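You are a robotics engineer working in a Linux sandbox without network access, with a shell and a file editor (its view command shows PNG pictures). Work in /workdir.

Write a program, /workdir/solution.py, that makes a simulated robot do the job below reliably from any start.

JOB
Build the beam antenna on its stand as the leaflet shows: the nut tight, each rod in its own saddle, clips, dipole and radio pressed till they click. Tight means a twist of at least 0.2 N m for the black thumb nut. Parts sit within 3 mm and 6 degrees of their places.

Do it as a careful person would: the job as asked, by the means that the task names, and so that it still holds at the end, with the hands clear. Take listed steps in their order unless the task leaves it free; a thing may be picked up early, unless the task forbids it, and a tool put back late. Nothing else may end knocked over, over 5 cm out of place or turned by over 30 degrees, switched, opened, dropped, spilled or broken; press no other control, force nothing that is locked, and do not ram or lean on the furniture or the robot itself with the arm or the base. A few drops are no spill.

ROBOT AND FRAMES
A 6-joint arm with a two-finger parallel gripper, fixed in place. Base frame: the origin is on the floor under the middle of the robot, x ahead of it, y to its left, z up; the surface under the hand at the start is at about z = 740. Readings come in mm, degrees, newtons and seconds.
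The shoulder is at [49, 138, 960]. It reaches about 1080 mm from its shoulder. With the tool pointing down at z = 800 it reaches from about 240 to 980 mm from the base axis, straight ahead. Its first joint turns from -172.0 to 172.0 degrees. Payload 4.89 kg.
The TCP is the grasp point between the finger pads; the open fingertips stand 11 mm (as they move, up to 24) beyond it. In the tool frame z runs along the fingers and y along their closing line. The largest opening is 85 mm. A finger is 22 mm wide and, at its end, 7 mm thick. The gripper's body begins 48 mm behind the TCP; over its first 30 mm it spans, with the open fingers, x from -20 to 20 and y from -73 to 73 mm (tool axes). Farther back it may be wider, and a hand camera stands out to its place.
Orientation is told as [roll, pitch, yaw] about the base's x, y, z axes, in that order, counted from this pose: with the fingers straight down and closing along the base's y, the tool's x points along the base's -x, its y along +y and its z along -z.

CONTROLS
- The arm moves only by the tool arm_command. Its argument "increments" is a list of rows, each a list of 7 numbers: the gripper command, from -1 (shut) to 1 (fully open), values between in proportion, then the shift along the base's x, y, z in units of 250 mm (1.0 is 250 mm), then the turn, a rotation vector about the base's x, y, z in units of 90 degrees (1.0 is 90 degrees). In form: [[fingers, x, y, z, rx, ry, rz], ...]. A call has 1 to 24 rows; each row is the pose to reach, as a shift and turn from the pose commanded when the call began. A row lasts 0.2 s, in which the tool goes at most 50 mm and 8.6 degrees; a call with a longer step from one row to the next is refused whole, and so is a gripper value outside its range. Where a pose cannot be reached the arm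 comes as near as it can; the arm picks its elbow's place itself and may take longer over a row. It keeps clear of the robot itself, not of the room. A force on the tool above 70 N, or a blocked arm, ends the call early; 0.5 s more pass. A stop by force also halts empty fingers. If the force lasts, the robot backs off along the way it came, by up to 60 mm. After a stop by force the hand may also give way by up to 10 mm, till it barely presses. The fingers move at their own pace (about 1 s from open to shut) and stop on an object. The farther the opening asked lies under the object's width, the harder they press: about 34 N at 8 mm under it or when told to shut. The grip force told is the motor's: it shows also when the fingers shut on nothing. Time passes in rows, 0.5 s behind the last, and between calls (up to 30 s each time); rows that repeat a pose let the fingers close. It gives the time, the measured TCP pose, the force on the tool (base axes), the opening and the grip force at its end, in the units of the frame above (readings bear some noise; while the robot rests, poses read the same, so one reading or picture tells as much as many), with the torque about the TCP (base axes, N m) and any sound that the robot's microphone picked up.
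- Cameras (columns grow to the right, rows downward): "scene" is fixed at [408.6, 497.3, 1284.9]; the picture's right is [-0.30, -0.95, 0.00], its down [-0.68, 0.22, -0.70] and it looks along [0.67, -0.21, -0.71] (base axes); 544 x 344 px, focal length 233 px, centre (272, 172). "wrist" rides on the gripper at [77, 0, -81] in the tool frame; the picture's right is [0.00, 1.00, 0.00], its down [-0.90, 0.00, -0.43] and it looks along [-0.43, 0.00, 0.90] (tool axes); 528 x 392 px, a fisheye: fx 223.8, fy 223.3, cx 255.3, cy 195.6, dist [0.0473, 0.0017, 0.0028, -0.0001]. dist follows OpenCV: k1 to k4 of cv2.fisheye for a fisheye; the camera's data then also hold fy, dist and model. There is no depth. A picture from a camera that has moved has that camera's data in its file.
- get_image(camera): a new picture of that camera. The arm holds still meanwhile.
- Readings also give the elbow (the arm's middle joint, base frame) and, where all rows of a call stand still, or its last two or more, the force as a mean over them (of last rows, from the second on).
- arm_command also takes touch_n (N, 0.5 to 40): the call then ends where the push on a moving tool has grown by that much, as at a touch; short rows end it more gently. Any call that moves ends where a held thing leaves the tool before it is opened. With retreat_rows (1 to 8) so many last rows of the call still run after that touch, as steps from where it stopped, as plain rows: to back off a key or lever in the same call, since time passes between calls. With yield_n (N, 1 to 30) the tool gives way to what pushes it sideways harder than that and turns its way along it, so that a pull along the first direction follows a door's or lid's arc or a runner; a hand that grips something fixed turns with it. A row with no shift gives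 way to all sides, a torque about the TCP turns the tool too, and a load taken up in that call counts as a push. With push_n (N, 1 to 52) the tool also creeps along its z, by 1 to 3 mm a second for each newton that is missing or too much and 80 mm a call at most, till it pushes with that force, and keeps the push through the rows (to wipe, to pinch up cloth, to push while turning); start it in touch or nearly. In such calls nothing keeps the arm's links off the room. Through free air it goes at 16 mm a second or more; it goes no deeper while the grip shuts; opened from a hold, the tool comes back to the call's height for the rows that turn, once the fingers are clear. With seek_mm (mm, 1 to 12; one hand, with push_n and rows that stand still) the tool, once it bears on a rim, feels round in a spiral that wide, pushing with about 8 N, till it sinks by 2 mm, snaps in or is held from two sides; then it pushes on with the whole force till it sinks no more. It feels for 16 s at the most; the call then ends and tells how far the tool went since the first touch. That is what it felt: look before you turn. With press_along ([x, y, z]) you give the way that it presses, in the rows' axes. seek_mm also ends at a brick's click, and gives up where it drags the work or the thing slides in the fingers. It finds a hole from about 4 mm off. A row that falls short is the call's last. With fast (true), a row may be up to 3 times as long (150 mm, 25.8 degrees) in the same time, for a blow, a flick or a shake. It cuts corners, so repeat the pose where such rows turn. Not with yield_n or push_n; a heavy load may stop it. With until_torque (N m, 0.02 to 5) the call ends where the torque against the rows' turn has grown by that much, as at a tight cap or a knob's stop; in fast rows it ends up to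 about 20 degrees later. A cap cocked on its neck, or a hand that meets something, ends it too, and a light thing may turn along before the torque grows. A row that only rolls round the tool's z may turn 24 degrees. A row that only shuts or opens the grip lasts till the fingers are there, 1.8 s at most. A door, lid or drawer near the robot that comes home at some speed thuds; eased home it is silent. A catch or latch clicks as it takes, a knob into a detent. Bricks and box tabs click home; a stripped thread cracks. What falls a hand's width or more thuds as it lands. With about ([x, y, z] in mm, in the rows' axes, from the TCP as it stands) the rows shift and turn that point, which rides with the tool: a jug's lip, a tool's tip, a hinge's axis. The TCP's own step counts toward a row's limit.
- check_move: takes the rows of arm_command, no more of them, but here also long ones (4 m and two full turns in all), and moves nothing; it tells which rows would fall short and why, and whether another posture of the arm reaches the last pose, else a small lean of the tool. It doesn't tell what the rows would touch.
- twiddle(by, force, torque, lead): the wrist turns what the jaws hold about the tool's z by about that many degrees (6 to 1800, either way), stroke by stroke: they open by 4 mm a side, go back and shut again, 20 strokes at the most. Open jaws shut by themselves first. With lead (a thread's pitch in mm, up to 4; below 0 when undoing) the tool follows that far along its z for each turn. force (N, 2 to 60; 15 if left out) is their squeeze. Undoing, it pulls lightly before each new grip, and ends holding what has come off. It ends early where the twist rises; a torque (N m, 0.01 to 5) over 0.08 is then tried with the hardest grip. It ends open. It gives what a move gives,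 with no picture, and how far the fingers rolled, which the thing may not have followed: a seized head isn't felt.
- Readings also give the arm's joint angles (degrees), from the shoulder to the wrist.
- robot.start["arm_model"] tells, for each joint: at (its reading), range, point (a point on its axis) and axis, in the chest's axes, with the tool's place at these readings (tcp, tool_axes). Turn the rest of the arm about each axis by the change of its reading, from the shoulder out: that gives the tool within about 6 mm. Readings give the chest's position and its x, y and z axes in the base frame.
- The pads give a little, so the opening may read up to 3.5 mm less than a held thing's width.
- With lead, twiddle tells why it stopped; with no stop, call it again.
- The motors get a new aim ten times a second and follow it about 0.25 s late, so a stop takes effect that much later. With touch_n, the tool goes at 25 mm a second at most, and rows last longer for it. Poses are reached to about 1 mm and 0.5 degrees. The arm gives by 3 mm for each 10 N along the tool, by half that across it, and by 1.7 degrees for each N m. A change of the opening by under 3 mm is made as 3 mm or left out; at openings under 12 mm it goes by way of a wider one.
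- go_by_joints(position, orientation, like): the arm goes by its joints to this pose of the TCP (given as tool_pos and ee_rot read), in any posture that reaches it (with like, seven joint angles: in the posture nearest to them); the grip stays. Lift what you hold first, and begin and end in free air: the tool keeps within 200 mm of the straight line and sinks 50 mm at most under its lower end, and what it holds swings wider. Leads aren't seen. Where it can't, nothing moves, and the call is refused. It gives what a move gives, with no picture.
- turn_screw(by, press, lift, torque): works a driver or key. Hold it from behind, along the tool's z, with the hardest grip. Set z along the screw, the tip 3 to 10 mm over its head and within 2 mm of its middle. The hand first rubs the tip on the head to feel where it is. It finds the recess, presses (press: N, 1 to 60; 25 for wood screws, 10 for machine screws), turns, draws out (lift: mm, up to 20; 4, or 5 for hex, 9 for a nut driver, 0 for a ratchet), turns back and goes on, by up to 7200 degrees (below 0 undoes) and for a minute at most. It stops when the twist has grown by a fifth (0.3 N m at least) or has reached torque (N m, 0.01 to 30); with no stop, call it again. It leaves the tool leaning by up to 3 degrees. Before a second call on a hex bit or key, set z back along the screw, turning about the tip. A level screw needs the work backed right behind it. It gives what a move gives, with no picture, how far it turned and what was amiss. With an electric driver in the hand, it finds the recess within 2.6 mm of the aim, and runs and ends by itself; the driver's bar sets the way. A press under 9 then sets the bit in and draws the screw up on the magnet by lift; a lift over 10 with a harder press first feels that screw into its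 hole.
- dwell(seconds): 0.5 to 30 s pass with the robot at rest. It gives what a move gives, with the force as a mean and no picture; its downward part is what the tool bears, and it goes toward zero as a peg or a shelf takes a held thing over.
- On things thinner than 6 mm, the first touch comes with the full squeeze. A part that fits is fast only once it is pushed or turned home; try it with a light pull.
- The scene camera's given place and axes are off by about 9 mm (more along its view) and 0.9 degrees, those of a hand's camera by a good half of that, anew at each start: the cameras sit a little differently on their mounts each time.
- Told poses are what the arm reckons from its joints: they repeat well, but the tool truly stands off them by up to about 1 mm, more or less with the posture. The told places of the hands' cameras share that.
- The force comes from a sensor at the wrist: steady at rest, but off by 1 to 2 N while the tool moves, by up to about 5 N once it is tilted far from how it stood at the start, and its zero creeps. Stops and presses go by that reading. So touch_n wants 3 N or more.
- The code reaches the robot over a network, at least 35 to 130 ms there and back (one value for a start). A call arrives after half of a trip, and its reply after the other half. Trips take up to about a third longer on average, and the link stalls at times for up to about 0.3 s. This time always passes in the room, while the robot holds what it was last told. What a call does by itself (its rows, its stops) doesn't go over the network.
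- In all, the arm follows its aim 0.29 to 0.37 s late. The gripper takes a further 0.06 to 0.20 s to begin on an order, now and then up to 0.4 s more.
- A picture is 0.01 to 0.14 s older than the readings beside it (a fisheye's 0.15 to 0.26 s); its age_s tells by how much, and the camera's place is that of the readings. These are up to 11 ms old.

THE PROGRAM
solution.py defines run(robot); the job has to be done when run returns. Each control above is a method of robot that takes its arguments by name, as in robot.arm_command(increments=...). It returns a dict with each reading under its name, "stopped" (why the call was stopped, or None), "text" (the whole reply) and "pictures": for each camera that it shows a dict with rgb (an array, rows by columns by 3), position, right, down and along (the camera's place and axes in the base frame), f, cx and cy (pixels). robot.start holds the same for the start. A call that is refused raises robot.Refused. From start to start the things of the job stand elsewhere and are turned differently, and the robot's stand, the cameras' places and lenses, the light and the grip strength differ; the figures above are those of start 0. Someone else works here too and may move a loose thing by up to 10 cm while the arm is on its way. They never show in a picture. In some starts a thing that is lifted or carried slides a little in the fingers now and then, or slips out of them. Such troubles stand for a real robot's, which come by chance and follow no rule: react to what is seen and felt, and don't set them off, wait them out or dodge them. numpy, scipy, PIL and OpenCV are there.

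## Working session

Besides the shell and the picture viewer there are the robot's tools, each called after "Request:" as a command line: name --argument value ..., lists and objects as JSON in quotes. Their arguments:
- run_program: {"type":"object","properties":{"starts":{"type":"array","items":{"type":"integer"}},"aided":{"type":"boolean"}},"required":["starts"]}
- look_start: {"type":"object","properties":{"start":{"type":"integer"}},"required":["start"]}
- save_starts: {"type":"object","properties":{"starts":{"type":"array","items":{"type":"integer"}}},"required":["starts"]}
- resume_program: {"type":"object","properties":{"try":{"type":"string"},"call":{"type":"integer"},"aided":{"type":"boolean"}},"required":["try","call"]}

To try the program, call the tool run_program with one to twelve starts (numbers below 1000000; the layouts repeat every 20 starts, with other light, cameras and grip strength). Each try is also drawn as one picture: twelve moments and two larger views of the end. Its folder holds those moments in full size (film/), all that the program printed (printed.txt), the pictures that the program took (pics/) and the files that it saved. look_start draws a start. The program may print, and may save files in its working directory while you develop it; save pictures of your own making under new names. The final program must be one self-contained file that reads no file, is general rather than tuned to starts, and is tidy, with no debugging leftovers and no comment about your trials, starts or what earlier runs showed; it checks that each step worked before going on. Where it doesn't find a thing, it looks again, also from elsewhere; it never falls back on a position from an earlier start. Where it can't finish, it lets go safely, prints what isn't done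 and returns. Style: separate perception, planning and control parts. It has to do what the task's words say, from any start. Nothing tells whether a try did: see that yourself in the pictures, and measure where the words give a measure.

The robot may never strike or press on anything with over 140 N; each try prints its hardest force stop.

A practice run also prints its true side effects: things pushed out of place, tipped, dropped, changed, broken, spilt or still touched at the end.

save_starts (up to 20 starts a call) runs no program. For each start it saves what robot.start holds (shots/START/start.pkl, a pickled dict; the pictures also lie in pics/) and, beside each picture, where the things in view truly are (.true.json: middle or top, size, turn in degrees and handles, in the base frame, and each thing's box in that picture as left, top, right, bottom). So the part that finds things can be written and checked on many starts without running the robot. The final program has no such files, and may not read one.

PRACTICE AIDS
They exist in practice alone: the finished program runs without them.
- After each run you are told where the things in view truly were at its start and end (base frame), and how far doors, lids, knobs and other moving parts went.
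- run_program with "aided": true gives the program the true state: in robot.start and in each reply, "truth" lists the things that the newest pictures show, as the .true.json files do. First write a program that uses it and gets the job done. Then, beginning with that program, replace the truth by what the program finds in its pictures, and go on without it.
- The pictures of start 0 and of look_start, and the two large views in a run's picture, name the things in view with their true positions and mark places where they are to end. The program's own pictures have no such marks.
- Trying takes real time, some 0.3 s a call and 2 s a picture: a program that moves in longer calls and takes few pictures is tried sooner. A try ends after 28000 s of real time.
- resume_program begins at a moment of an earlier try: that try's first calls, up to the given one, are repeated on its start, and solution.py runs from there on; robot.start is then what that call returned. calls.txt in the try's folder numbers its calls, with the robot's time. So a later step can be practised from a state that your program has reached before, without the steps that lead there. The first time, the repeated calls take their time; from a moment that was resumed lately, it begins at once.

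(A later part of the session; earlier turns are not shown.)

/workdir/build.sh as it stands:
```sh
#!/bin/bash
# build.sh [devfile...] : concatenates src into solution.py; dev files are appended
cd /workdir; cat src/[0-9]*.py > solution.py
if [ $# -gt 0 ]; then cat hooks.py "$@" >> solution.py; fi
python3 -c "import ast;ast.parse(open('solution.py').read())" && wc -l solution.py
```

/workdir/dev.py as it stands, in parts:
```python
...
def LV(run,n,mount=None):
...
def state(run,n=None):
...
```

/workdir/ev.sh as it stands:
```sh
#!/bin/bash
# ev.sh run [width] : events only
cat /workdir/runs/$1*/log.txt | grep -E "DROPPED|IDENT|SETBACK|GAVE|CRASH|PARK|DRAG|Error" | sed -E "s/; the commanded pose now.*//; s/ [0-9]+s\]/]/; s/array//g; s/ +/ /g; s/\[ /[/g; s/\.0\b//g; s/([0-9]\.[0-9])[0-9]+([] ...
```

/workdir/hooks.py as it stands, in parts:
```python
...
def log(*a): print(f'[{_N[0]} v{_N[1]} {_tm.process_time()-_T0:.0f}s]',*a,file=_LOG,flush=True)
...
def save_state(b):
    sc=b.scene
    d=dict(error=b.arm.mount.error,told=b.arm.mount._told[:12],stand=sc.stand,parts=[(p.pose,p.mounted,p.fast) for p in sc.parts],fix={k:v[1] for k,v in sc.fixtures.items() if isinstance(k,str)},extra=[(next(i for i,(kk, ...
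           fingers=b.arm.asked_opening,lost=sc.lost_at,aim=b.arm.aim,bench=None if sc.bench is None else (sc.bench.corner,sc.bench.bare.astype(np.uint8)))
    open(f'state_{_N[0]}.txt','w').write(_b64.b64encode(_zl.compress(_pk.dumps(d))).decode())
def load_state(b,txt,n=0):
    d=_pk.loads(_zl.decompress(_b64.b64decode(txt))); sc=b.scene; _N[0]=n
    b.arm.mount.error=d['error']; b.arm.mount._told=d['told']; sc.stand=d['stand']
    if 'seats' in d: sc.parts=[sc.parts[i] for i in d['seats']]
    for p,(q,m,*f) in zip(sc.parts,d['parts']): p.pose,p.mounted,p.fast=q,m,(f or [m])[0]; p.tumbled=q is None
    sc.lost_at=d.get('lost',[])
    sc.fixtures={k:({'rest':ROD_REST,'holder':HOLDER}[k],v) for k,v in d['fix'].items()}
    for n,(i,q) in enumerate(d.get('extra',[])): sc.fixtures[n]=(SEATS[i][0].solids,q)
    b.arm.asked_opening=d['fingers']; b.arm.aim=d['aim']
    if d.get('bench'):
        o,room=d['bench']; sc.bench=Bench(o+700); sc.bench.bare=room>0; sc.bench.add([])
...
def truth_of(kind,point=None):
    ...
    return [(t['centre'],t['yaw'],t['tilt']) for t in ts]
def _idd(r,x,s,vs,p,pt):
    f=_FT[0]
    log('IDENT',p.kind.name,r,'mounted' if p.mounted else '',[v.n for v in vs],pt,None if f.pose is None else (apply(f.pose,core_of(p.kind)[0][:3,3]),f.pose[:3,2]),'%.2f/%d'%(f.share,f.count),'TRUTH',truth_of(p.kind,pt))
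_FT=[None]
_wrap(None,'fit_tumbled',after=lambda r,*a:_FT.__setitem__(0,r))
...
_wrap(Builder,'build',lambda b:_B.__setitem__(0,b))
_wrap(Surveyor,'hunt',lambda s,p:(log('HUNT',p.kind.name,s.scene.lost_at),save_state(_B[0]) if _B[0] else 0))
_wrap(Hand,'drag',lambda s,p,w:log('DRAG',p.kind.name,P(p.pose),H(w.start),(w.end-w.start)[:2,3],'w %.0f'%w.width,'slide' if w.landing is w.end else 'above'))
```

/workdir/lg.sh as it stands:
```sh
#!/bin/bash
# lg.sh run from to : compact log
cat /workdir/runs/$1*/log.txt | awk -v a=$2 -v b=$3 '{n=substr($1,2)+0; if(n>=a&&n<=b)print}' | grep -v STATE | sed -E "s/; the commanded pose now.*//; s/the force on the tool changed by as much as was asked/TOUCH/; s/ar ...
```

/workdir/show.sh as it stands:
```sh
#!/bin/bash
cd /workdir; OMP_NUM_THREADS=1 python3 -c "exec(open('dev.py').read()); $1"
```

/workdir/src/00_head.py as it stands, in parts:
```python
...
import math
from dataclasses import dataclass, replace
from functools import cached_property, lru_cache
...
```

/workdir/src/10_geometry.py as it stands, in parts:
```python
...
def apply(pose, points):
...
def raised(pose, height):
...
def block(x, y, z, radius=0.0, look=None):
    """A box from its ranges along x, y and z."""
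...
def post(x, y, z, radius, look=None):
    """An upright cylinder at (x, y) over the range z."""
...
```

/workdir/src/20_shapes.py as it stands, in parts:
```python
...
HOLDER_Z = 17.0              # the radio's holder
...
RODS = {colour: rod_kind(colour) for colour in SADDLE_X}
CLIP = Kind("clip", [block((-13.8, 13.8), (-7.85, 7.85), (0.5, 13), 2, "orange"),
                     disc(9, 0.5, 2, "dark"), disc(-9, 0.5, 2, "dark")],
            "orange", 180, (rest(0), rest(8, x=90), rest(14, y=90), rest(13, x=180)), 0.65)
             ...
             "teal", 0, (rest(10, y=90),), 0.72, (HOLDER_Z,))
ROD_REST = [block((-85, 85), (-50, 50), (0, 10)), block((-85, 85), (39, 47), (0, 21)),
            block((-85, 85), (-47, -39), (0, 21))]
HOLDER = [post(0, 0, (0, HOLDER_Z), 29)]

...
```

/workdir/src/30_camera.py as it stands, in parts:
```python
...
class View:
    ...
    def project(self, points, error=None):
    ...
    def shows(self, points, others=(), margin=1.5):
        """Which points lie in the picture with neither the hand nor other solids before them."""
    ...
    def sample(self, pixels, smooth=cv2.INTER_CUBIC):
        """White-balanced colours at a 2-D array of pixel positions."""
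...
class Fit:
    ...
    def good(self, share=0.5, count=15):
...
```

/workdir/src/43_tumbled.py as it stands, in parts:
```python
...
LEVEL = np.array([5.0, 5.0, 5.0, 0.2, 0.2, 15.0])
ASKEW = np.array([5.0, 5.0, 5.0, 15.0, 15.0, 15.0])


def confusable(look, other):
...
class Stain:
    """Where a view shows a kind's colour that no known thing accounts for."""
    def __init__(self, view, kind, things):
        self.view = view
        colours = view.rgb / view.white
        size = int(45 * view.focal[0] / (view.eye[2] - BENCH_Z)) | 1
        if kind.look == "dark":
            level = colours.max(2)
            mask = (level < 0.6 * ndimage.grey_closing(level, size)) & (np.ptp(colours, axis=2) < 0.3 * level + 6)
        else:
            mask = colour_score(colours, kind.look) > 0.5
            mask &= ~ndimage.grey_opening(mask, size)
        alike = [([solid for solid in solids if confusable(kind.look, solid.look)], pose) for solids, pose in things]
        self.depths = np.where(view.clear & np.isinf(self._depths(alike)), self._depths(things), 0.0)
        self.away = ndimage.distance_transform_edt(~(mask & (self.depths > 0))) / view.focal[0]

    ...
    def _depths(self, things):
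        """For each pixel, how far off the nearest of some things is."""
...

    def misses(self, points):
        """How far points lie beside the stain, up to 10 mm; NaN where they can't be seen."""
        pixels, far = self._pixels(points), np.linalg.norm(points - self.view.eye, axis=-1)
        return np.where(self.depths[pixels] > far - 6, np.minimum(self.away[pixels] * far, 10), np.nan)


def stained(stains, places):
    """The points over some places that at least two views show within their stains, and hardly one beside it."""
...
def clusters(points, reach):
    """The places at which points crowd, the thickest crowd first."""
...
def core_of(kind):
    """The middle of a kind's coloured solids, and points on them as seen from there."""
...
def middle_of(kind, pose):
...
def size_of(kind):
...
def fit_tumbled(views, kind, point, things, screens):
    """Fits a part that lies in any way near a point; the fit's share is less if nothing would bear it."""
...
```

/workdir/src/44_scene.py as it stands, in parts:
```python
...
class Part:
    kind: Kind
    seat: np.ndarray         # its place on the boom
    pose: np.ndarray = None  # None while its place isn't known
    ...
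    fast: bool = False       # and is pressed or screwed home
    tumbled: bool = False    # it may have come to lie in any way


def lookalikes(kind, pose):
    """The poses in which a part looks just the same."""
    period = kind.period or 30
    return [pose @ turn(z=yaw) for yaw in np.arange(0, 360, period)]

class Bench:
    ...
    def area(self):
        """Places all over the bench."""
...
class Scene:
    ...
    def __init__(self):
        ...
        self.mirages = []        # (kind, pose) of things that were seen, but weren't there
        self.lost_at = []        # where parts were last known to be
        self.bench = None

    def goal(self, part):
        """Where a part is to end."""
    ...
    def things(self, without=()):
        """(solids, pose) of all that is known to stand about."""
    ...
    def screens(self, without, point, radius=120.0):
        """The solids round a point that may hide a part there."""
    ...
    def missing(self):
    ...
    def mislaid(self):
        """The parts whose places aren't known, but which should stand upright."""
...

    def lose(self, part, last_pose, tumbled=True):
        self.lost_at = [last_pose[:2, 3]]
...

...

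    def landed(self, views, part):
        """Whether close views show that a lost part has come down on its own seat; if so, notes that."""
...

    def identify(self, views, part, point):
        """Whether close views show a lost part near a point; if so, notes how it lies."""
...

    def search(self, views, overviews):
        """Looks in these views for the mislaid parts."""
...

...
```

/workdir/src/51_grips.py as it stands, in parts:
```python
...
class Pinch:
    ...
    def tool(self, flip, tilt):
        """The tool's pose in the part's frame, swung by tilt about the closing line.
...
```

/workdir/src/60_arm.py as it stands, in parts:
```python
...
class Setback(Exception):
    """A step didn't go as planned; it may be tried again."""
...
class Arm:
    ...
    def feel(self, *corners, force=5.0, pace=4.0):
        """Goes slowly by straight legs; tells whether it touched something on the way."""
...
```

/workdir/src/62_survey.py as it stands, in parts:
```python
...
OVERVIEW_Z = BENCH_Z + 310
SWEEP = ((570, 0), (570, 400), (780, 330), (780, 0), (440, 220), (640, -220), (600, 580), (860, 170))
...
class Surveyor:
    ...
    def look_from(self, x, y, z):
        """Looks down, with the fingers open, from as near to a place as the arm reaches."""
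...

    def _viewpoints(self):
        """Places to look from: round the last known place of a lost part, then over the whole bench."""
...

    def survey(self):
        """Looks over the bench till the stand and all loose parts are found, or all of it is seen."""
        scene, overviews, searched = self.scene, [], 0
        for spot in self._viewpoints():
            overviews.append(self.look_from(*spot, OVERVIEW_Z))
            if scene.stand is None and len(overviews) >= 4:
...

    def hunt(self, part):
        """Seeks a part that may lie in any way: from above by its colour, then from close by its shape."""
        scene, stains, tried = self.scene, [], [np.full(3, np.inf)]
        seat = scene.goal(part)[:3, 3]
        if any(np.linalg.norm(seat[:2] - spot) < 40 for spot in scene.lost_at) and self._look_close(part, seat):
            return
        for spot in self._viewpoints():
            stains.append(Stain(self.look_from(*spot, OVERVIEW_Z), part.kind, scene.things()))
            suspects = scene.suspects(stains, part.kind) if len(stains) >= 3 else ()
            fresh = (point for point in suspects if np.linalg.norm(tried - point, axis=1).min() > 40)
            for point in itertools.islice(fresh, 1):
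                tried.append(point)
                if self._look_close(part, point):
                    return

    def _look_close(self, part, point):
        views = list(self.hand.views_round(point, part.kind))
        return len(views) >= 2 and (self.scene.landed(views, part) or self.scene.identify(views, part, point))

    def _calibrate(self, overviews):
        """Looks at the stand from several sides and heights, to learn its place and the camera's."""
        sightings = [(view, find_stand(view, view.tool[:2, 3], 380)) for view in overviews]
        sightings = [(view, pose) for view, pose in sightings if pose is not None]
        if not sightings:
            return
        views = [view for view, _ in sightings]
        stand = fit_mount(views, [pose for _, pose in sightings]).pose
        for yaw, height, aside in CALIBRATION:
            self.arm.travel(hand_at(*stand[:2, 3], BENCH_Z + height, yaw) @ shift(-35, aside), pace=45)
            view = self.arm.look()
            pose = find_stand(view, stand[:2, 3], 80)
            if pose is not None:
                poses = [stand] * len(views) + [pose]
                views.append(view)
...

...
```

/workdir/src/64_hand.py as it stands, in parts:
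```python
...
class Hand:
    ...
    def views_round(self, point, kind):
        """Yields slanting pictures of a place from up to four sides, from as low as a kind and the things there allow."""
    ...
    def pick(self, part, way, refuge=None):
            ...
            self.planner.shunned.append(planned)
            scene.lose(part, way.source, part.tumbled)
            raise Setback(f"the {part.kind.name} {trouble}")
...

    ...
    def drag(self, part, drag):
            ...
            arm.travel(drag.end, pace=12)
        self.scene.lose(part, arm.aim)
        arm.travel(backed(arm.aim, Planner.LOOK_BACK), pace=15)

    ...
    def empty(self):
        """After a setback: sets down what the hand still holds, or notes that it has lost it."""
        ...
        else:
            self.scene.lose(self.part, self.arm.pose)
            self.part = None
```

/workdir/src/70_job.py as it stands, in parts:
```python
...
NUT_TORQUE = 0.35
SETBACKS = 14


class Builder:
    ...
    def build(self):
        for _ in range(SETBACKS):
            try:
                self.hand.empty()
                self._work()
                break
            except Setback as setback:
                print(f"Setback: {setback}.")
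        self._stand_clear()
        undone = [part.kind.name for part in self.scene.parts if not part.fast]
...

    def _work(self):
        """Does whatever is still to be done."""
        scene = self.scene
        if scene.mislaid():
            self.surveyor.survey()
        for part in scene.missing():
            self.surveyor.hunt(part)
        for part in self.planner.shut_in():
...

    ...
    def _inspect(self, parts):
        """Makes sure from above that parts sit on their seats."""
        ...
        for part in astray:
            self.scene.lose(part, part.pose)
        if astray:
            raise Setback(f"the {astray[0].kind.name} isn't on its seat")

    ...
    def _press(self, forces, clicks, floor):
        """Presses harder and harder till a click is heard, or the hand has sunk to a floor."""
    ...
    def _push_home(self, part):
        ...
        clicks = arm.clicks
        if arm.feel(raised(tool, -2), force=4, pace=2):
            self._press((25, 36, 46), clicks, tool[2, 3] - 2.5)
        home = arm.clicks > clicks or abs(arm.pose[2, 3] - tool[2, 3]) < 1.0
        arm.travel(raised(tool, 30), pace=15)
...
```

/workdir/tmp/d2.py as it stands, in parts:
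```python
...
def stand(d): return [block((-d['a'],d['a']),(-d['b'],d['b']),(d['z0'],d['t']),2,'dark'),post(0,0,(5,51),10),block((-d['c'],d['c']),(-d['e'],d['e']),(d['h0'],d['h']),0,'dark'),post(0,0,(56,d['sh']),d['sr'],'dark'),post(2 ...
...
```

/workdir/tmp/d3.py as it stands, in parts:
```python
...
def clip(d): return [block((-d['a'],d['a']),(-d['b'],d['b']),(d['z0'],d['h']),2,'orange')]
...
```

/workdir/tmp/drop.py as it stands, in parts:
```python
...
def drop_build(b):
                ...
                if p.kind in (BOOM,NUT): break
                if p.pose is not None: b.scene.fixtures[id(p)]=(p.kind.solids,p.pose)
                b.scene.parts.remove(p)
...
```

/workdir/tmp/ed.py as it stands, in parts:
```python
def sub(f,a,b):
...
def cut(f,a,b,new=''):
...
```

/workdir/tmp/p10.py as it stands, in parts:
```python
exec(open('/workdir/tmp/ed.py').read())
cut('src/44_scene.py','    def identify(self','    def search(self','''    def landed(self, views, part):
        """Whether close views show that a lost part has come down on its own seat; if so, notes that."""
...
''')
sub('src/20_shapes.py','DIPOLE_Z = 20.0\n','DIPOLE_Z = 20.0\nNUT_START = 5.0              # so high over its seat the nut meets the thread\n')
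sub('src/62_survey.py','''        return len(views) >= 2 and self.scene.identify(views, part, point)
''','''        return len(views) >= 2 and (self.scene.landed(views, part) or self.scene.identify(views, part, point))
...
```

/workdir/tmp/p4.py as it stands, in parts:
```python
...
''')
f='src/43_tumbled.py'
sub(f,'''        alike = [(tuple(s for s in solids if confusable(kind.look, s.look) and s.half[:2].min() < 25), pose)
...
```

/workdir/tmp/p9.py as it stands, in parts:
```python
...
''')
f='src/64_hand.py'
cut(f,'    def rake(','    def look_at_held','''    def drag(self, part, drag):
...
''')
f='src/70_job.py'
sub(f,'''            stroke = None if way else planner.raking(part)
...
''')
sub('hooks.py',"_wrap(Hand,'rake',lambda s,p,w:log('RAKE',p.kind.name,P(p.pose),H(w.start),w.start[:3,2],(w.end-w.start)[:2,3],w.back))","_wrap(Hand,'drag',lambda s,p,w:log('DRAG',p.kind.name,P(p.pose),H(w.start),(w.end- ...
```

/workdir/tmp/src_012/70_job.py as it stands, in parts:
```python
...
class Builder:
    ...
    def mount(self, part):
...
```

```bash
cd /workdir && for r in 107; do echo == $r; ./ev.sh 018_start$r 170 | grep -vE "left the tool" | tail -42; done; echo; ./ev.sh 018_start106 150 | grep -E "clip" | head
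```

```text
== 107
[383 v79] DROPPED clip [669.7 380.9 857.8 90.2 0.1]
[398 v83] IDENT clip ON SEAT [80 81 82 83] [-0.2 -0.4 1.1 0. -0.0 -0.4] 0.95/156 TRUTH [([670 380 826] -90 0)]
[412 v85] DROPPED clip [670.1 297.9 866.7 89.8 0.2]
[427 v89] IDENT clip False [86 87 88 89] [669.8 297.7 818. ] None 0.00/0 TRUTH [([670 380 826] -90 0)]
[444 v96] IDENT clip True [93 94 95 96] [643.0 439.3 760.2] (([643.4  443.1 746.7]) ([-0. 0. 1.])) 0.96/102 TRUTH [([643 443 747] -86 0)]
[444 v96] PARK clip [643.4 443.1 740.0 93.0 0. ]
[444 v96] PARK clip [643.4 443.1 740.0 93.0 0. ]
[444 v96] SETBACK the clip can't be brought to its seat
[461 v103] IDENT clip True [100 101 102 103] [642.1 442.9 760.1] (([643.4 443.2 746.7]) ([-0. 0. 1.])) 0.93/100 TRUTH [([643 443 747] -86 0)]
[461 v103] PARK clip [643.4 443.2 740.0 -86.7 0. ]
[461 v103] PARK clip [643.4 443.2 740.0 -86.7 0. ]
[461 v103] SETBACK the clip can't be brought to its seat
[461 v103] GAVE UP clip
[471 v105] DROPPED clip [670.1 245.1 855. -0. 0.2]
[486 v109] IDENT clip ON SEAT [106 107 108 109] [-0.5 0.0 1.2 0. 0. 0.5] 0.98/146 TRUTH [([670 244 826] -90 0)]
[502 v111] DROPPED clip [750.5 421.2 876.4 25.1 0.2]
[523 v118] IDENT clip False [115 116 117 118] [700.0 482.2 807. ] (([696.3 511.8 747.4]) ([-0. 0. -1.])) 0.92/149 TRUTH [([696 512 746] -132 180)]
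[537 v123] IDENT clip True [120 121 122 123] [699.3 509.3 761.5] (([696.2 511.8 747.7]) ([-0. -0. -1.])) 0.97/187 TRUTH [([696 512 746] -132 180)]
[537 v123] PARK clip [696.2 511.8 754.5 48.0 180. ]
[556 v126] PARK clip [514.0 376.2 748. 3.0 90. ]
[598 v133] DROPPED dipole [600.6 105.4 882.5 60.5 0.4]
[619 v140] IDENT dipole False [137 138 139 140] [682.9 32.9 786.7] (([589.9 76.2 752.3]) ([0. 0. 1.])) 0.91/663 TRUTH [([590 76 750] 159 0)]
[632 v145] IDENT dipole False [142 143 144 145] [895.9 187.5 835.4] None 0.00/0 TRUTH [([590 76 750] 159 0)]
[646 v150] IDENT dipole False [147 148 149 150] [837.0 -16.7 763.5 ] None 0.00/0 TRUTH [([590 76 750] 159 0)]
[660 v155] IDENT dipole False [152 153 154 155] [736.9 -321.0 815.3] None 0.00/0 TRUTH [([590 76 750] 159 0)]
[671 v159] IDENT dipole False [158 159] [935.5 -322.6 810.1] None 0.00/0 TRUTH [([590 76 750] 159 0)]
[679 v162] SETBACK the dipole isn't to be seen
[695 v169] IDENT dipole False [166 167 168 169] [614.1 140.9 757.4] None 0.00/0 TRUTH [([590 76 750] 159 0)]
[708 v174] IDENT dipole False [171 172 173 174] [678.5 28.6 788.9] (([590.  76.1  752.1]) ([0. 0. 1.])) 0.89/664 TRUTH [([590 76 750] 159 0)]
[721 v179] IDENT dipole False [176 177 178 179] [909.3 180.6 828.6] None 0.00/0 TRUTH [([590 76 750] 159 0)]
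[735 v184] IDENT dipole False [181 182 183 184] [737.7 -312.4 817.8] None 0.00/0 TRUTH [([590 76 750] 159 0)]
[751 v190] IDENT dipole False [187 188 189 190] [768.7 -319.8 772.4] None 0.00/0 TRUTH [([590 76 750] 159 0)]
[762 v194] SETBACK the dipole isn't to be seen
[762 v194] GAVE UP dipole
[770 v195] DROPPED radio [670. 435.2 893.9 29.9 0.1]
[785 v199] IDENT radio True [196 197 198 199] [670.0 434.7 832. ] (([669.5 435.3 842.3]) ([-0. -0. 1.])) 0.81/489 TRUTH [([669 435 837] -30 0)]
[804 v203] SETBACK the radio doesn't go on to its seat
[829 v208] SETBACK the radio doesn't go on to its seat
[854 v213] SETBACK the radio doesn't go on to its seat
[879 v218] SETBACK the radio doesn't go on to its seat
[904 v223] SETBACK the radio doesn't go on to its seat
[929 v228] SETBACK the radio doesn't go on to its seat

[20 v10] PARK clip [651.7 308.3 740.1 67.7 0. ]
[32 v12] PARK clip [654. 423.9 740.2 87.8 0. ]
[44 v14] PARK clip [675.3 494.1 740.0 108.3 0. ]
[56 v16] PARK clip [641.8 549.5 740. 104.3 0. ]
[82 v24] IDENT clip True [21 22 23 24] [619.1 550.9 759.9] (([620.2 550.7 747.2]) ([0. -0. 1.])) 1.00/248 TRUTH [([620 550 747] -106 0)]
[82 v24] PARK clip [620.2 550.7 740.4 73.0 0. ]
[364 v75] DROPPED clip [721.5 540.8 850. -0. 0.2]
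[367 v75] SETBACK the clip slipped out
[379 v79] IDENT clip ON SEAT [76 77 78 79] [0.3 -0.4 1.6 0.0 0. 2.1 ] 0.91/168 TRUTH [([720 540 826] -89 0)]
[393 v81] DROPPED clip [671.8 196.9 866.7 70.5 0.1]
```

```bash
cd /workdir && ./lg.sh 018_start106 379 388 200; echo; ./lg.sh 018_start107 398 408 200; echo; ./lg.sh 018_start107 486 496 200
```

```text
[379 v79] IDENT clip ON SEAT [76, 77, 78, 79] [0.32 -0.42 1.65 0.01 0. 2.1 ] 0.91/168 TRUTH [([720.0, 540.0, 826.0], -89.0, 0)]
[379 v79] PUSH_HOME clip [720.75 540.48 818.03 -90.22 0. ]
[380 v79] 1 [752.5 532.3 891.4 165.2 0.1] F [-0.5 0.5 0.5] T [-0.1 -0.07 -0.02] w 0.0 t 808.9
[381 v79] 20 [727.5 539.3 891.1 34.2 0.1] F [0.1 0.6 0.5] T [-0.07 0. -0.01] w 0.0 t 813.7
[382 v79] 8 [721.3 540.6 868.9 -0.2 0.14] F [-0.6 0.4 0.8] T [-0.05 -0.1 0.02] w 0.0 t 816.0
[383 v79] 8 {touch_n: 4} [720.8 540.9 855.8 -0.2 0.1] F [-0.5 -0.1 4.4] T [-0.01 -0.02 0. ] w 0.0 t 818.4
[384 v79] 5 [721. 540.8 885.7 -0.2 0.14] F [-0.5 0.1 -0.2] T [-0.02 -0.06 -0.01] w 0.0 t 820.1
[385 v79] 1 [721. 540.8 885.7 -0.2 0.14] F [-0.4 0.1 -0.6] T [-0.01 -0.05 0. ] w 42.3 t 821.6
[386 v80] seated clip True [0.07 0.4 0.02 -0. -0. 0.79] 0.90/50
[386 v80] MOUNT clip [672.26 196.98 740.22 69.56 0. ]
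[386 v80] way (0, 0, 8) 0 open 32.0 back 50.0 [672.26 196.98 769.35 69.56 0. ] > [720.33 430.48 847.16 89.78 0. ]
[387 v80] 1 [721. 540.8 885.6 -0.2 0.14] F [-0.7 0.1 -0.6] T [-0.01 -0.09 0. ] w 32.5 t 823.3
[388 v80] 15 [672. 196.7 819.5 69.5 0.14] F [-0.2 0. 0.9] T [-0.02 -0.06 -0.01] w 32.5 t 827.1

[398 v83] IDENT clip ON SEAT [80, 81, 82, 83] [-0.29 -0.42 1.13 0. -0.01 -0.41] 0.95/156 TRUTH [([670.0, 380.0, 826.0], -90.0, 0)]
[398 v83] PUSH_HOME clip [670. 379.78 818. -90.07 0. ]
[399 v83] 1 [700.5 366.2 891.6 156.1 0.22] F [0. 0.3 0.4] T [-0.06 0.02 -0.01] w 0.0 t 900.9
[400 v83] 20 [674.5 377.7 891.6 27.1 0.1] F [1. 0.4 0.5] T [-0.07 0.15 0. ] w 0.0 t 905.6
[401 v83] 7 [669. 379.6 868.5 0.1 0.1] F [0.7 0.5 1.1] T [-0.07 0.12 -0.01] w 0.0 t 907.8
[402 v83] 8 {touch_n: 4} [670.2 380.3 856. 0.1 0.2] F [-0.3 0.4 4.6] T [-0.14 0.11 0.02] w 0.0 t 910.1
[403 v83] 5 [669.8 380.3 885.8 0.1 0.1] F [0.8 0.5 -0.5] T [-0.07 0.11 -0.01] w 0.0 t 911.9
[404 v83] 1 [669.8 380.3 885.8 0.1 0.1] F [0.6 0.5 -0.7] T [-0.07 0.1 -0.01] w 42.8 t 913.4
[405 v84] seated clip True [-0.4 0.41 0.06 -0. 0. -0.43] 0.95/47
[405 v84] MOUNT clip [530.03 504.28 740. -137.86 0. ]
[405 v84] way (0, 0, 8) 0 open 32.0 back 50.0 [530.03 504.28 769.13 42.14 0. ] > [669.89 297.78 847.13 89.93 0. ]
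[406 v84] 1 [669.8 380.3 885.8 0.1 0.1] F [0.7 0.6 -0.4] T [-0.1 0.11 0. ] w 32.0 t 915.1
[407 v84] 12 [529.8 504.3 818.7 41.7 0.14] F [0. 0.4 1.4] T [-0.08 0.02 0.02] w 32.0 t 918.2
[408 v85] refit True [530.03 504.49 739.97 -137.94 0. ] was [530.03 504.28 740. -137.86 0. ] 1.00/64

[486 v109] IDENT clip ON SEAT [106, 107, 108, 109] [-0.58 0.07 1.24 0. 0. 0.56] 0.98/146 TRUTH [([670.0, 244.0, 826.0], -90.0, 0)]
[486 v109] PUSH_HOME clip [669.82 243.78 818. -90.07 0. ]
[487 v109] 1 [696.4 224.9 891.4 144.9 0.14] F [0.1 1.2 0.2] T [-0.2 0.05 0. ] w 0.0 t 1106.2
[488 v109] 20 [671.9 242. 891. 13.7 0.14] F [1.5 0.4 0.4] T [-0.06 0.24 -0.01] w 0.0 t 1111.0
[489 v109] 5 [669.6 243.8 868.1 0.3 0.14] F [0.7 -0.1 1.2] T [0.01 0.11 0.01] w 0.0 t 1112.7
[490 v109] 8 {touch_n: 4} [670.2 244. 855.9 -0.2 0.14] F [1.2 0.1 1. ] T [-0.02 0.17 0.01] w 0.0 t 1115.1 stopped in row 8: TOUCH
[491 v109] 8 {push_n: 25} [670. 243.7 854.6 -0.2 0.2] F [-4.7 -1.5 25. ] T [0.01 0.36 0. ] w 0.0 t 1117.4 heard: snap
[492 v109] 5 {push_n: 1.5} [670. 243.7 854.8 -0.2 0.14] F [1. -0.1 1.4] T [0.02 0.16 0.01] w 0.0 t 1119.2
[493 v109] 5 [669.6 243.7 886. -0.2 0.14] F [1.3 0.5 0.1] T [-0.08 0.19 -0.01] w 0.0 t 1120.9
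[494 v109] 1 [669.6 243.7 885.9 -0.2 0.36] F [0.5 0.4 0.3] T [-0.06 0.08 -0.01] w 42.8 t 1122.4
[495 v110] seated clip True [-0.27 -0.05 -0.03 -0. 0. 0.04] 1.00/47
[495 v110] MOUNT clip [786.03 520.28 740. 126.26 0. ]
[495 v110] way (0, 0, 8) 90 open 44.0 back 50.0 [786.03 520.28 767.42 36.26 0. ] > [669.75 189.78 845.43 -0.07 0. ]
[496 v110] 1 [669.6 243.7 885.9 -0.2 0.36] F [0.4 0.4 0.1] T [-0.07 0.07 -0.02] w 42.8 t 1123.6
```

```bash
cd /workdir && cat tmp/st.py; ./show.sh "
sc=state('018_start107',600); ims=[]
for n in (134,135,136,141):
    v=LV('018_start107',n); st=Stain(v,DIPOLE,sc.things()); im=(255*np.clip(v.rgb/255,0,1)**.7).astype(np.uint8)[:,:,::-1].copy(); im[st.away==0]=(255,0,255); ims.append(cv2.resize(im[:300],None,fx=1.6,fy=1.6))
tile(ims)"
```

```text
exec(open('/workdir/dev.py').read())
def stv(run,call,ns,scale=1.0):
    sc=state(run,call); part=sc.missing()[0]; ims=[]; ss=[]
    for n in ns:
        v=LV(run,n); s=Stain(v,part.kind,sc.things()); ss.append(s)
        im=(255*np.clip(v.rgb/255,0,1)**.7).astype(np.uint8)[:,:,::-1].copy(); im[s.away==0]=(255,0,255); im[s.depths==0]//=2; im[s.depths==0]+=np.array([0,60,0],np.uint8)
        ims.append(cv2.resize(im,None,fx=scale,fy=scale))
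    print(run,part.kind.name,[p.round() for p in sc.suspects(ss,part.kind)][:5])
    return ims
if __name__=='__main__':
    tile(stv('017_start105',80,(20,21,22))+stv('017_start111',143,(36,37,38)),1600)
```

View /workdir/tmp/a.png

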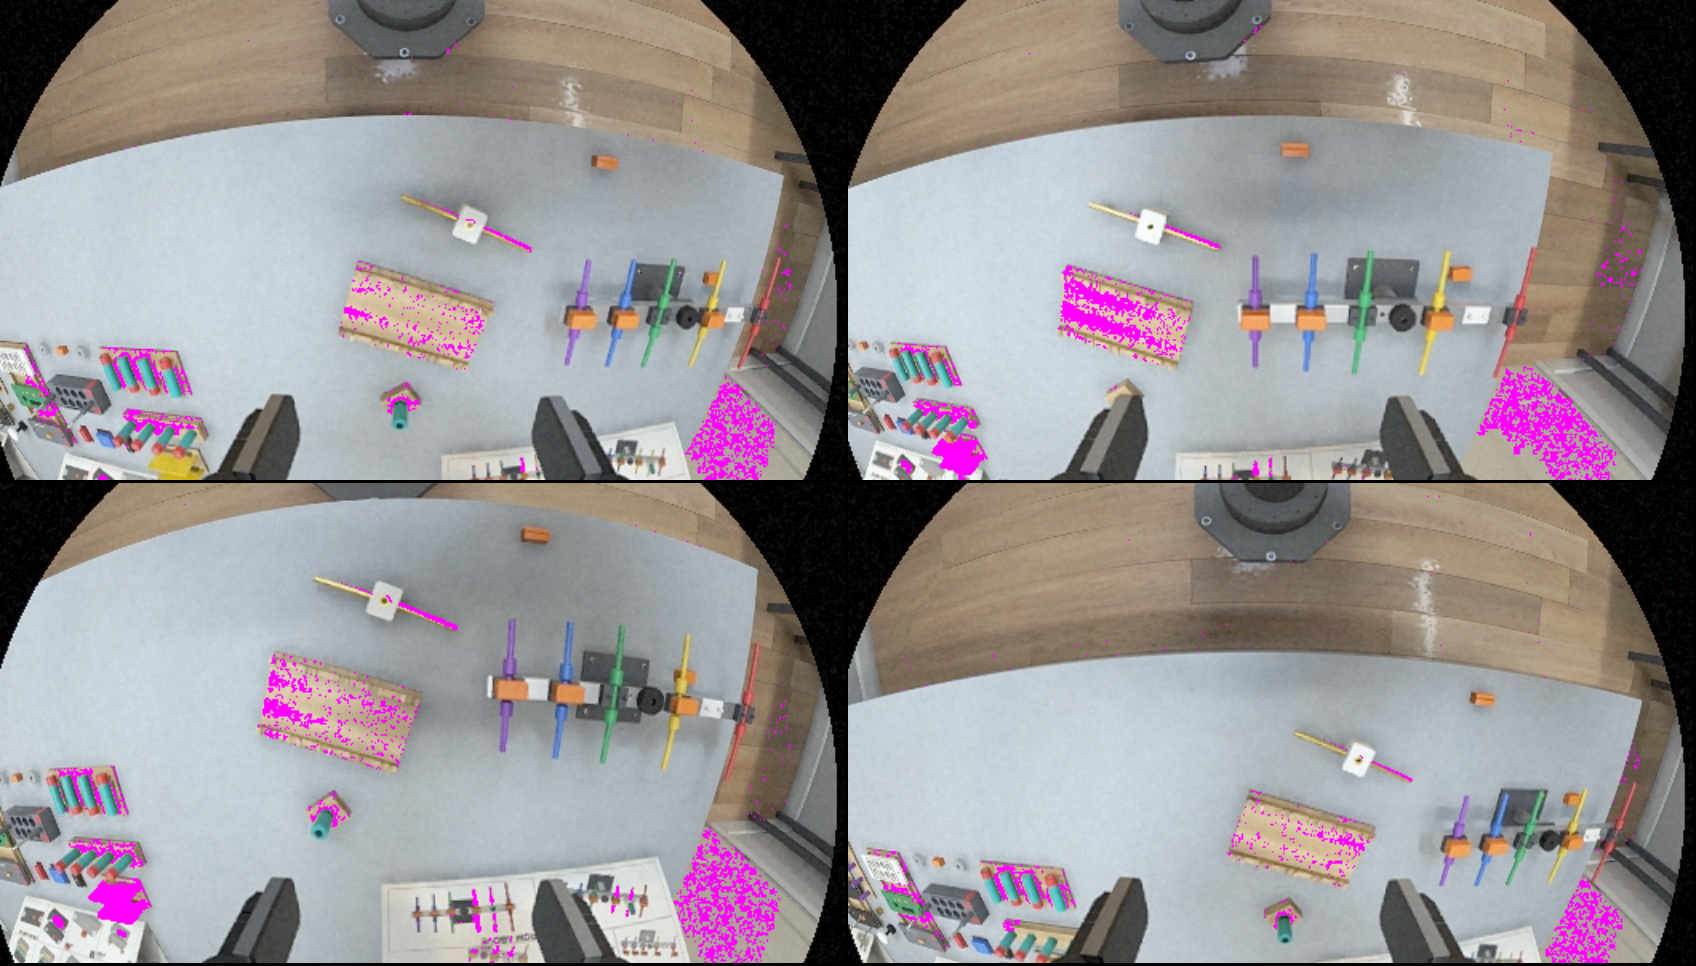

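```bash
cd /workdir && cat > tmp/t8.py <<'E'
exec(open('/workdir/dev.py').read())
LAY=pickle.load(open('tmp/lay.pkl','rb'))
def hsv(c): return cv2.cvtColor(np.clip(c,0,None).astype(np.float32)[None],cv2.COLOR_RGB2HSV)[0]
for run in sorted(glob.glob('runs/015_*')+glob.glob('runs/018_*')):
    r=os.path.basename(run); sc=state(r,30); d=sc.parts[-2].pose; out=[]
    ar=[[],[]]; wo=[]
    for n in range(1,5):
        v=LV(r,n); v.mount.error=pickle.load(open(run+'/v012.pkl','rb'))['error']
        sc0=state(r,int(sorted(int(f.split('_')[-1][:-4]) for f in glob.glob(run+'/state_*'))[0])); d=sc0.parts[-2].pose
        for k,s in enumerate((1,-1)):
            p=apply(d,[(0,s*y,11.3) for y in range(25,72,3)]); p=p[v.shows(p)]
            if len(p): ar[k].append(hsv(v.sample(v.project(p)[None])[0]))
        if 'rest' in sc0.fixtures:
            p=apply(sc0.fixtures['rest'][1],[(x,y,10) for x in (-54,-18,18,54) for y in range(-25,26,5)]); p=p[v.shows(p)]
            if len(p): wo.append(hsv(v.sample(v.project(p)[None])[0]))
    f=lambda a: 'h%2.0f-%2.0f s%.2f-%.2f v%3.0f'%(*np.percentile(np.vstack(a)[:,0],(15,85)),*np.percentile(np.vstack(a)[:,1],(15,85)),np.median(np.vstack(a)[:,2])) if a else '-'
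    print(r[9:].ljust(4),f(ar[0]),'|',f(ar[1]),'| wood',f(wo))
E
OMP_NUM_THREADS=1 python3 tmp/t8.py; ./show.sh "
sc=state('018_start107',600); print([(k if isinstance(k,str) else 'x',P(v[1])) for k,v in sc.fixtures.items()]); print([(p.kind.name,None if p.pose is None else P(p.pose)[:2]) for p in sc.parts][5:])"
```

```text
16   h38-43 s0.43-0.54 v154 | h37-40 s0.47-0.51 v136 | wood h30-35 s0.34-0.46 v170
21   h37-43 s0.43-0.56 v133 | h36-39 s0.36-0.57 v110 | wood h30-34 s0.39-0.46 v125
22   h37-46 s0.37-0.55 v157 | h36-43 s0.45-0.58 v126 | wood h31-34 s0.37-0.44 v152
23   h37-44 s0.35-0.55 v167 | h37-41 s0.43-0.62 v160 | wood h25-35 s0.30-0.45 v148
24   h40-51 s0.26-0.48 v200 | h39-48 s0.33-0.48 v174 | wood h30-34 s0.38-0.45 v164
25   h37-41 s0.53-0.62 v131 | h37-39 s0.48-0.59 v110 | wood h30-34 s0.38-0.45 v129
26   h39-43 s0.37-0.48 v164 | h37-45 s0.39-0.52 v157 | wood h29-35 s0.36-0.44 v153
27   h39-47 s0.36-0.55 v174 | h39-46 s0.46-0.54 v154 | wood h30-35 s0.34-0.45 v182
28   h39-44 s0.34-0.48 v185 | h41-45 s0.43-0.52 v185 | wood h30-34 s0.37-0.43 v166
29   h44-48 s0.21-0.38 v208 | h43-50 s0.19-0.42 v203 | wood h32-35 s0.35-0.43 v205
30   h37-45 s0.41-0.59 v195 | h35-40 s0.48-0.57 v121 | wood h30-38 s0.34-0.45 v170
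31   h38-41 s0.53-0.62 v136 | h38-39 s0.57-0.60 v135 | wood h31-34 s0.34-0.44 v175
100  h40-44 s0.38-0.58 v159 | h39-45 s0.43-0.53 v164 | wood h30-34 s0.36-0.43 v161
103  h39-46 s0.32-0.45 v173 | h42-46 s0.39-0.54 v181 | wood h26-35 s0.30-0.43 v164
105  h37-45 s0.47-0.60 v164 | h37-40 s0.47-0.59 v143 | wood h30-34 s0.37-0.42 v184
106  h39-43 s0.42-0.56 v167 | h37-46 s0.48-0.57 v154 | wood h28-33 s0.38-0.47 v144
107  h39-45 s0.45-0.56 v203 | h39-42 s0.52-0.58 v172 | wood h29-34 s0.34-0.44 v188
111  h36-40 s0.41-0.56 v126 | h37-39 s0.47-0.57 v121 | wood h29-35 s0.33-0.44 v148
[('rest', array([708.59,  18.01, 740.  ,  72.21,   0.  ])), ('holder', array([831.65,   0.31, 740.  ,   0.  ,   0.  ]))]
[('blue rod', array([669.82, 243.78])), ('purple rod', array([669.75, 189.78])), ('clip', array([670.  , 379.78])), ('clip', array([669.82, 243.78])), ('clip', array([669.75, 189.78])), ('dipole', array([594.03,  72.28])), ('radio', array([831.65,   0.31]))]
```

```bash
cd /workdir && cat > tmp/p11.py <<'E'
exec(open('/workdir/tmp/ed.py').read())
# wood
sub('src/20_shapes.py','''ROD_REST = [block((-85, 85), (-50, 50), (0, 10)), block((-85, 85), (39, 47), (0, 21)),
            block((-85, 85), (-47, -39), (0, 21))]
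HOLDER = [post(0, 0, (0, HOLDER_Z), 29)]''','''ROD_REST = [block((-85, 85), y, (0, z), look="wood") for y, z in (((-50, 50), 10), ((39, 47), 21), ((-47, -39), 21))]
HOLDER = [post(0, 0, (0, HOLDER_Z), 29, "wood")]''')
sub('src/43_tumbled.py','''        alike = [([solid for solid in solids if confusable(kind.look, solid.look)], pose) for solids, pose in things]
        self.depths = np.where(view.clear & np.isinf(self._depths(alike)), self._depths(things), 0.0)
''','''        if kind.look == "brass":
            hue = cv2.cvtColor(colours.astype(np.float32), cv2.COLOR_RGB2HSV)[..., 0]
            mask &= (hue > WOOD_HUE) | ~self._covered(things, lambda look: look == "wood")
        alike = self._covered(things, lambda look: confusable(kind.look, look))
        self.depths = np.where(view.clear & ~alike, self._depths(things), 0.0)
''')
sub('src/43_tumbled.py','''    def misses(self, points):''','''    def _covered(self, things, wanted):
        """The pixels that show solids with certain looks."""
        return np.isfinite(self._depths([([solid for solid in solids if wanted(solid.look)], pose)
                                         for solids, pose in things]))

    def misses(self, points):''')
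sub('src/43_tumbled.py','''ASKEW = np.array([5.0, 5.0, 5.0, 15.0, 15.0, 15.0])
''','''ASKEW = np.array([5.0, 5.0, 5.0, 15.0, 15.0, 15.0])
WOOD_HUE = 38.0              # wood is redder than this, brass mostly yellower
''')
# per part loss place
sub('src/44_scene.py','''    tumbled: bool = False    # it may have come to lie in any way
''','''    tumbled: bool = False    # it may have come to lie in any way
    lost_at: np.ndarray = None

    def lose(self, last_pose, tumbled=True):
        self.pose, self.mounted, self.fast = None, False, False
        self.lost_at, self.tumbled = last_pose[:2, 3], tumbled
''')
sub('src/44_scene.py','''        self.lost_at = []        # where parts were last known to be
''','')
cut('src/44_scene.py','    def lose(self, part, last_pose','    def landed(','''    def unclipped(self):
        """The rods that lie in their saddles with no clip on them yet."""
        clips = [part.seat[0, 3] for part in self.parts if part.kind is CLIP and part.mounted]
        return [part for part in self.parts
                if part.kind in RODS.values() and part.mounted and part.seat[0, 3] not in clips]

    def suspects(self, stains, part):
        """Places where a lost part's colour shows, the nearest to where it was lost first."""
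        return sorted(clusters(stained(stains, self.bench.area()), 30 + 2 * size_of(part.kind)),
                      key=lambda point: np.linalg.norm(point[:2] - part.lost_at))

''')
cut('src/44_scene.py','    def identify(self','    def search(self','''    def identify(self, views, kind, point):
        """The pose in which close views show a lost part near a point; else None."""
        fit = fit_tumbled(views, kind, point, self.things(), self.screens((), point, 300))
        return fit.pose if fit.good(kind.proof - 0.1, 40) else None

''')
cut('src/62_survey.py','    def _viewpoints(self)','    def survey(','''    def _viewpoints(self, parts):
        """Places to look from: round the places where parts were lost, then over the whole bench."""
        close = [part.lost_at + offset for part in parts if part.lost_at is not None
                 for offset in ((0, -90), (0, 90), (110, 0))]
        offset = 45 * np.array([math.sin(2 * self.rounds), math.sin(3 * self.rounds)])
        self.rounds += 1
        return [*close, *(SWEEP + offset)]

''')
sub('src/62_survey.py','''        for spot in self._viewpoints():
            overviews''','''        for spot in self._viewpoints(scene.mislaid()):
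            overviews''')
cut('src/62_survey.py','    def hunt(self','    def _calibrate(','''    def hunt(self, part):
        """Seeks a part that may lie in any way: from above by its colour, then from close by its shape."""
        scene, stains, tried = self.scene, [], [np.full(3, np.inf)]
        seat = scene.goal(part)[:3, 3]
        if part.lost_at is None:
            part.lost_at = scene.stand[:2, 3]
        elif np.linalg.norm(seat[:2] - part.lost_at) < 40 and self._look_close(part, seat):
            return
        for spot in self._viewpoints([part]):
            stains.append(Stain(self.look_from(*spot, OVERVIEW_Z), part.kind, scene.things()))
            suspects = scene.suspects(stains, part) if len(stains) >= 3 else ()
            fresh = (point for point in suspects if np.linalg.norm(tried - point, axis=1).min() > 40)
            for point in itertools.islice(fresh, 1):
                tried.append(point)
                if self._look_close(part, point):
                    return

    def _look_close(self, part, point):
        """Whether a lost part is found near a point; if it shows off to one side, it is looked at there."""
        for _ in range(2):
            views = list(self.hand.views_round(point, part.kind))
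            if len(views) < 2 or self.scene.landed(views, part):
                break
            pose = self.scene.identify(views, part.kind, point)
            if pose is None:
                break
            aim, point = point, middle_of(part.kind, pose)
            if np.linalg.norm(point - aim) < 30 + size_of(part.kind) / 3:
                part.pose = pose
                break
        return part.pose is not None

''')
sub('src/64_hand.py','scene.lose(part, way.source, part.tumbled)','part.lose(way.source, part.tumbled)')
sub('src/64_hand.py','self.scene.lose(part, arm.aim)','part.lose(arm.aim)')
sub('src/64_hand.py','self.scene.lose(self.part, self.arm.pose)','self.part.lose(self.arm.pose)')
sub('src/70_job.py','self.scene.lose(part, part.pose)\n            raise Setback(f"the {part.kind.name} can\'t be b','part.lose(part.pose)\n            raise Setback(f"the {part.kind.name} can\'t be b')
sub('src/70_job.py','self.scene.lose(part, part.pose)','part.lose(part.pose)')
sub('src/70_job.py','SETBACKS = 14\n','SETBACKS = 8                 # so many are borne with at each stage of the job\n')
sub('src/70_job.py','''        for _ in range(SETBACKS):
            try:
                self.hand.empty()
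                self._work()
                break
            except Setback as setback:
                print(f"Setback: {setback}.")
''','''        setbacks = Counter()
        while SETBACKS not in setbacks.values():
            try:
                self.hand.empty()
                self._work()
                break
            except Setback as setback:
                print(f"Setback: {setback}.")
                setbacks[sum(part.fast for part in self.scene.parts)] += 1
''')
sub('src/00_head.py','from dataclasses','from collections import Counter\nfrom dataclasses')
sub('src/70_job.py','''        scene = self.scene
        if scene.mislaid():
''','''        scene = self.scene
        if scene.unclipped() and any(part.tumbled for part in scene.missing()):
            self._inspect(scene.unclipped())
        if scene.mislaid():
''')
sub('src/70_job.py','''        if arm.feel(raised(tool, -2), force=4, pace=2):
            self._press((25, 36, 46), clicks, tool[2, 3] - 2.5)
''','''        arm.feel(raised(tool, -2), force=4, pace=2)
        self._press((25, 36, 46), clicks, tool[2, 3] - 2.5)
''')
# hooks
sub('hooks.py',"lost=sc.lost_at,","lost=[p.lost_at for p in sc.parts],")
sub('hooks.py',"    sc.lost_at=d.get('lost',[])\n","    for p,l in zip(sc.parts,d['lost'] if len(d['lost'])>1 else d['lost']*20): p.lost_at=l\n")
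sub('dev.py',"    sc.lost_at=d.get('lost',[])\n","    for p,l in zip(sc.parts,d.get('lost',[]) if len(d.get('lost',[]))!=1 else d['lost']*20): p.lost_at=l\n")
sub('hooks.py',"p.kind.name,s.scene.lost_at)","p.kind.name,p.lost_at)")
cut('hooks.py','def _idd(','_FT=[None]',"""def _idd(r,x,s,vs,k,pt):
    f=_FT[0]
    log('IDENT',k.name,r is not None,[v.n for v in vs][:1],pt.round(),None if f.pose is None else (apply(f.pose,core_of(k)[0][:3,3]),f.pose[:3,2]),'%.2f/%d'%(f.share,f.count),'TRUTH',truth_of(k,pt))
""")
E
python3 tmp/p11.py && grep -n "lose\|lost_at" src/*.py | wc -l; sed -i 's/sc.suspects(ss,part.kind)/sc.suspects(ss,part)/' tmp/st.py; ls runs/018_start107/state_6*; ./show.sh "
exec(open('tmp/st.py').read().split('if __name')[0].split('\n',1)[1]); stv('018_start107',605,(134,135,136)); stv('018_start100',602,(131,132,133))"; ./lg.sh 018_start103 804 832 170 | grep -E "way|held|SETB|PARK|MOUNT|refit|sighted"
```

```text
23
runs/018_start107/state_602.txt
runs/018_start107/state_679.txt
runs/018_start107/state_68.txt
018_start107 dipole [array([590.,  79., 760.]), array([811.,  10., 780.]), array([899., 189., 835.]), array([833., 496., 832.]), array([ 751., -348.,  788.])]
018_start100 dipole [array([742., 410., 765.]), array([881., 423., 842.]), array([890., 299., 849.]), array([905., 132., 775.]), array([ 998., -279.,  765.])]
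[804 v184] PARK green rod [542.04 252.47 748.87 81.63 1.31]
[804 v184] way (0, 23.5, 0) 90 open 28.0 back 50.0 [512.39 256.83 770.46 -8.37 16.31] > [476.56 88.27 768.27 81.63 15. ]
[808 v185] refit True [541.63 252.64 748.98 81.71 1.31] was [542.04 252.47 748.87 81.63 1.31] 0.97/179
[814 v186] held [-0. 0.55 0.32 -0.39 0.11 0.47] 0.99/183
[818 v186] MOUNT green rod [480.85 117.42 746. 171.63 0. ]
[818 v186] way (0, -23.5, 0) 90 open 28.0 back 50.0 [477.43 94.17 766.25 81.63 0. ] > [596.59 247.26 835.98 -0.27 0. ]
[821 v187] refit True [485.07 118.51 746.04 -8.22 0. ] was [480.85 117.42 746. -8.37 0. ] 0.99/198
[826 v188] held [0.36 0.07 0.49 0.16 -0. -0.09] 0.95/186
[826 v188] sighted [0.73 0.24 0.04] -0.02 0.95/100
[830 v189] held [0.13 -2.54 10.13 19.66 0.03 -0.29] 0.90/152
[830 v189] sighted [0.51 0.07 0.11] 0.03 0.97/98
[830 v189] SETBACK the green rod has slid too far in the fingers
```

```bash
cd /workdir && sed -i "s/                if p.pose is not None: b.scene.fixtures\[id(p)\]/                if p.kind is DIPOLE: break\n&/" tmp/drop.py && ./build.sh tmp/drop.py && python3 -m pyflakes solution.py 2>&1 | head -5
```

```text
2302 solution.py
python3.13: No module named pyflakes
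```

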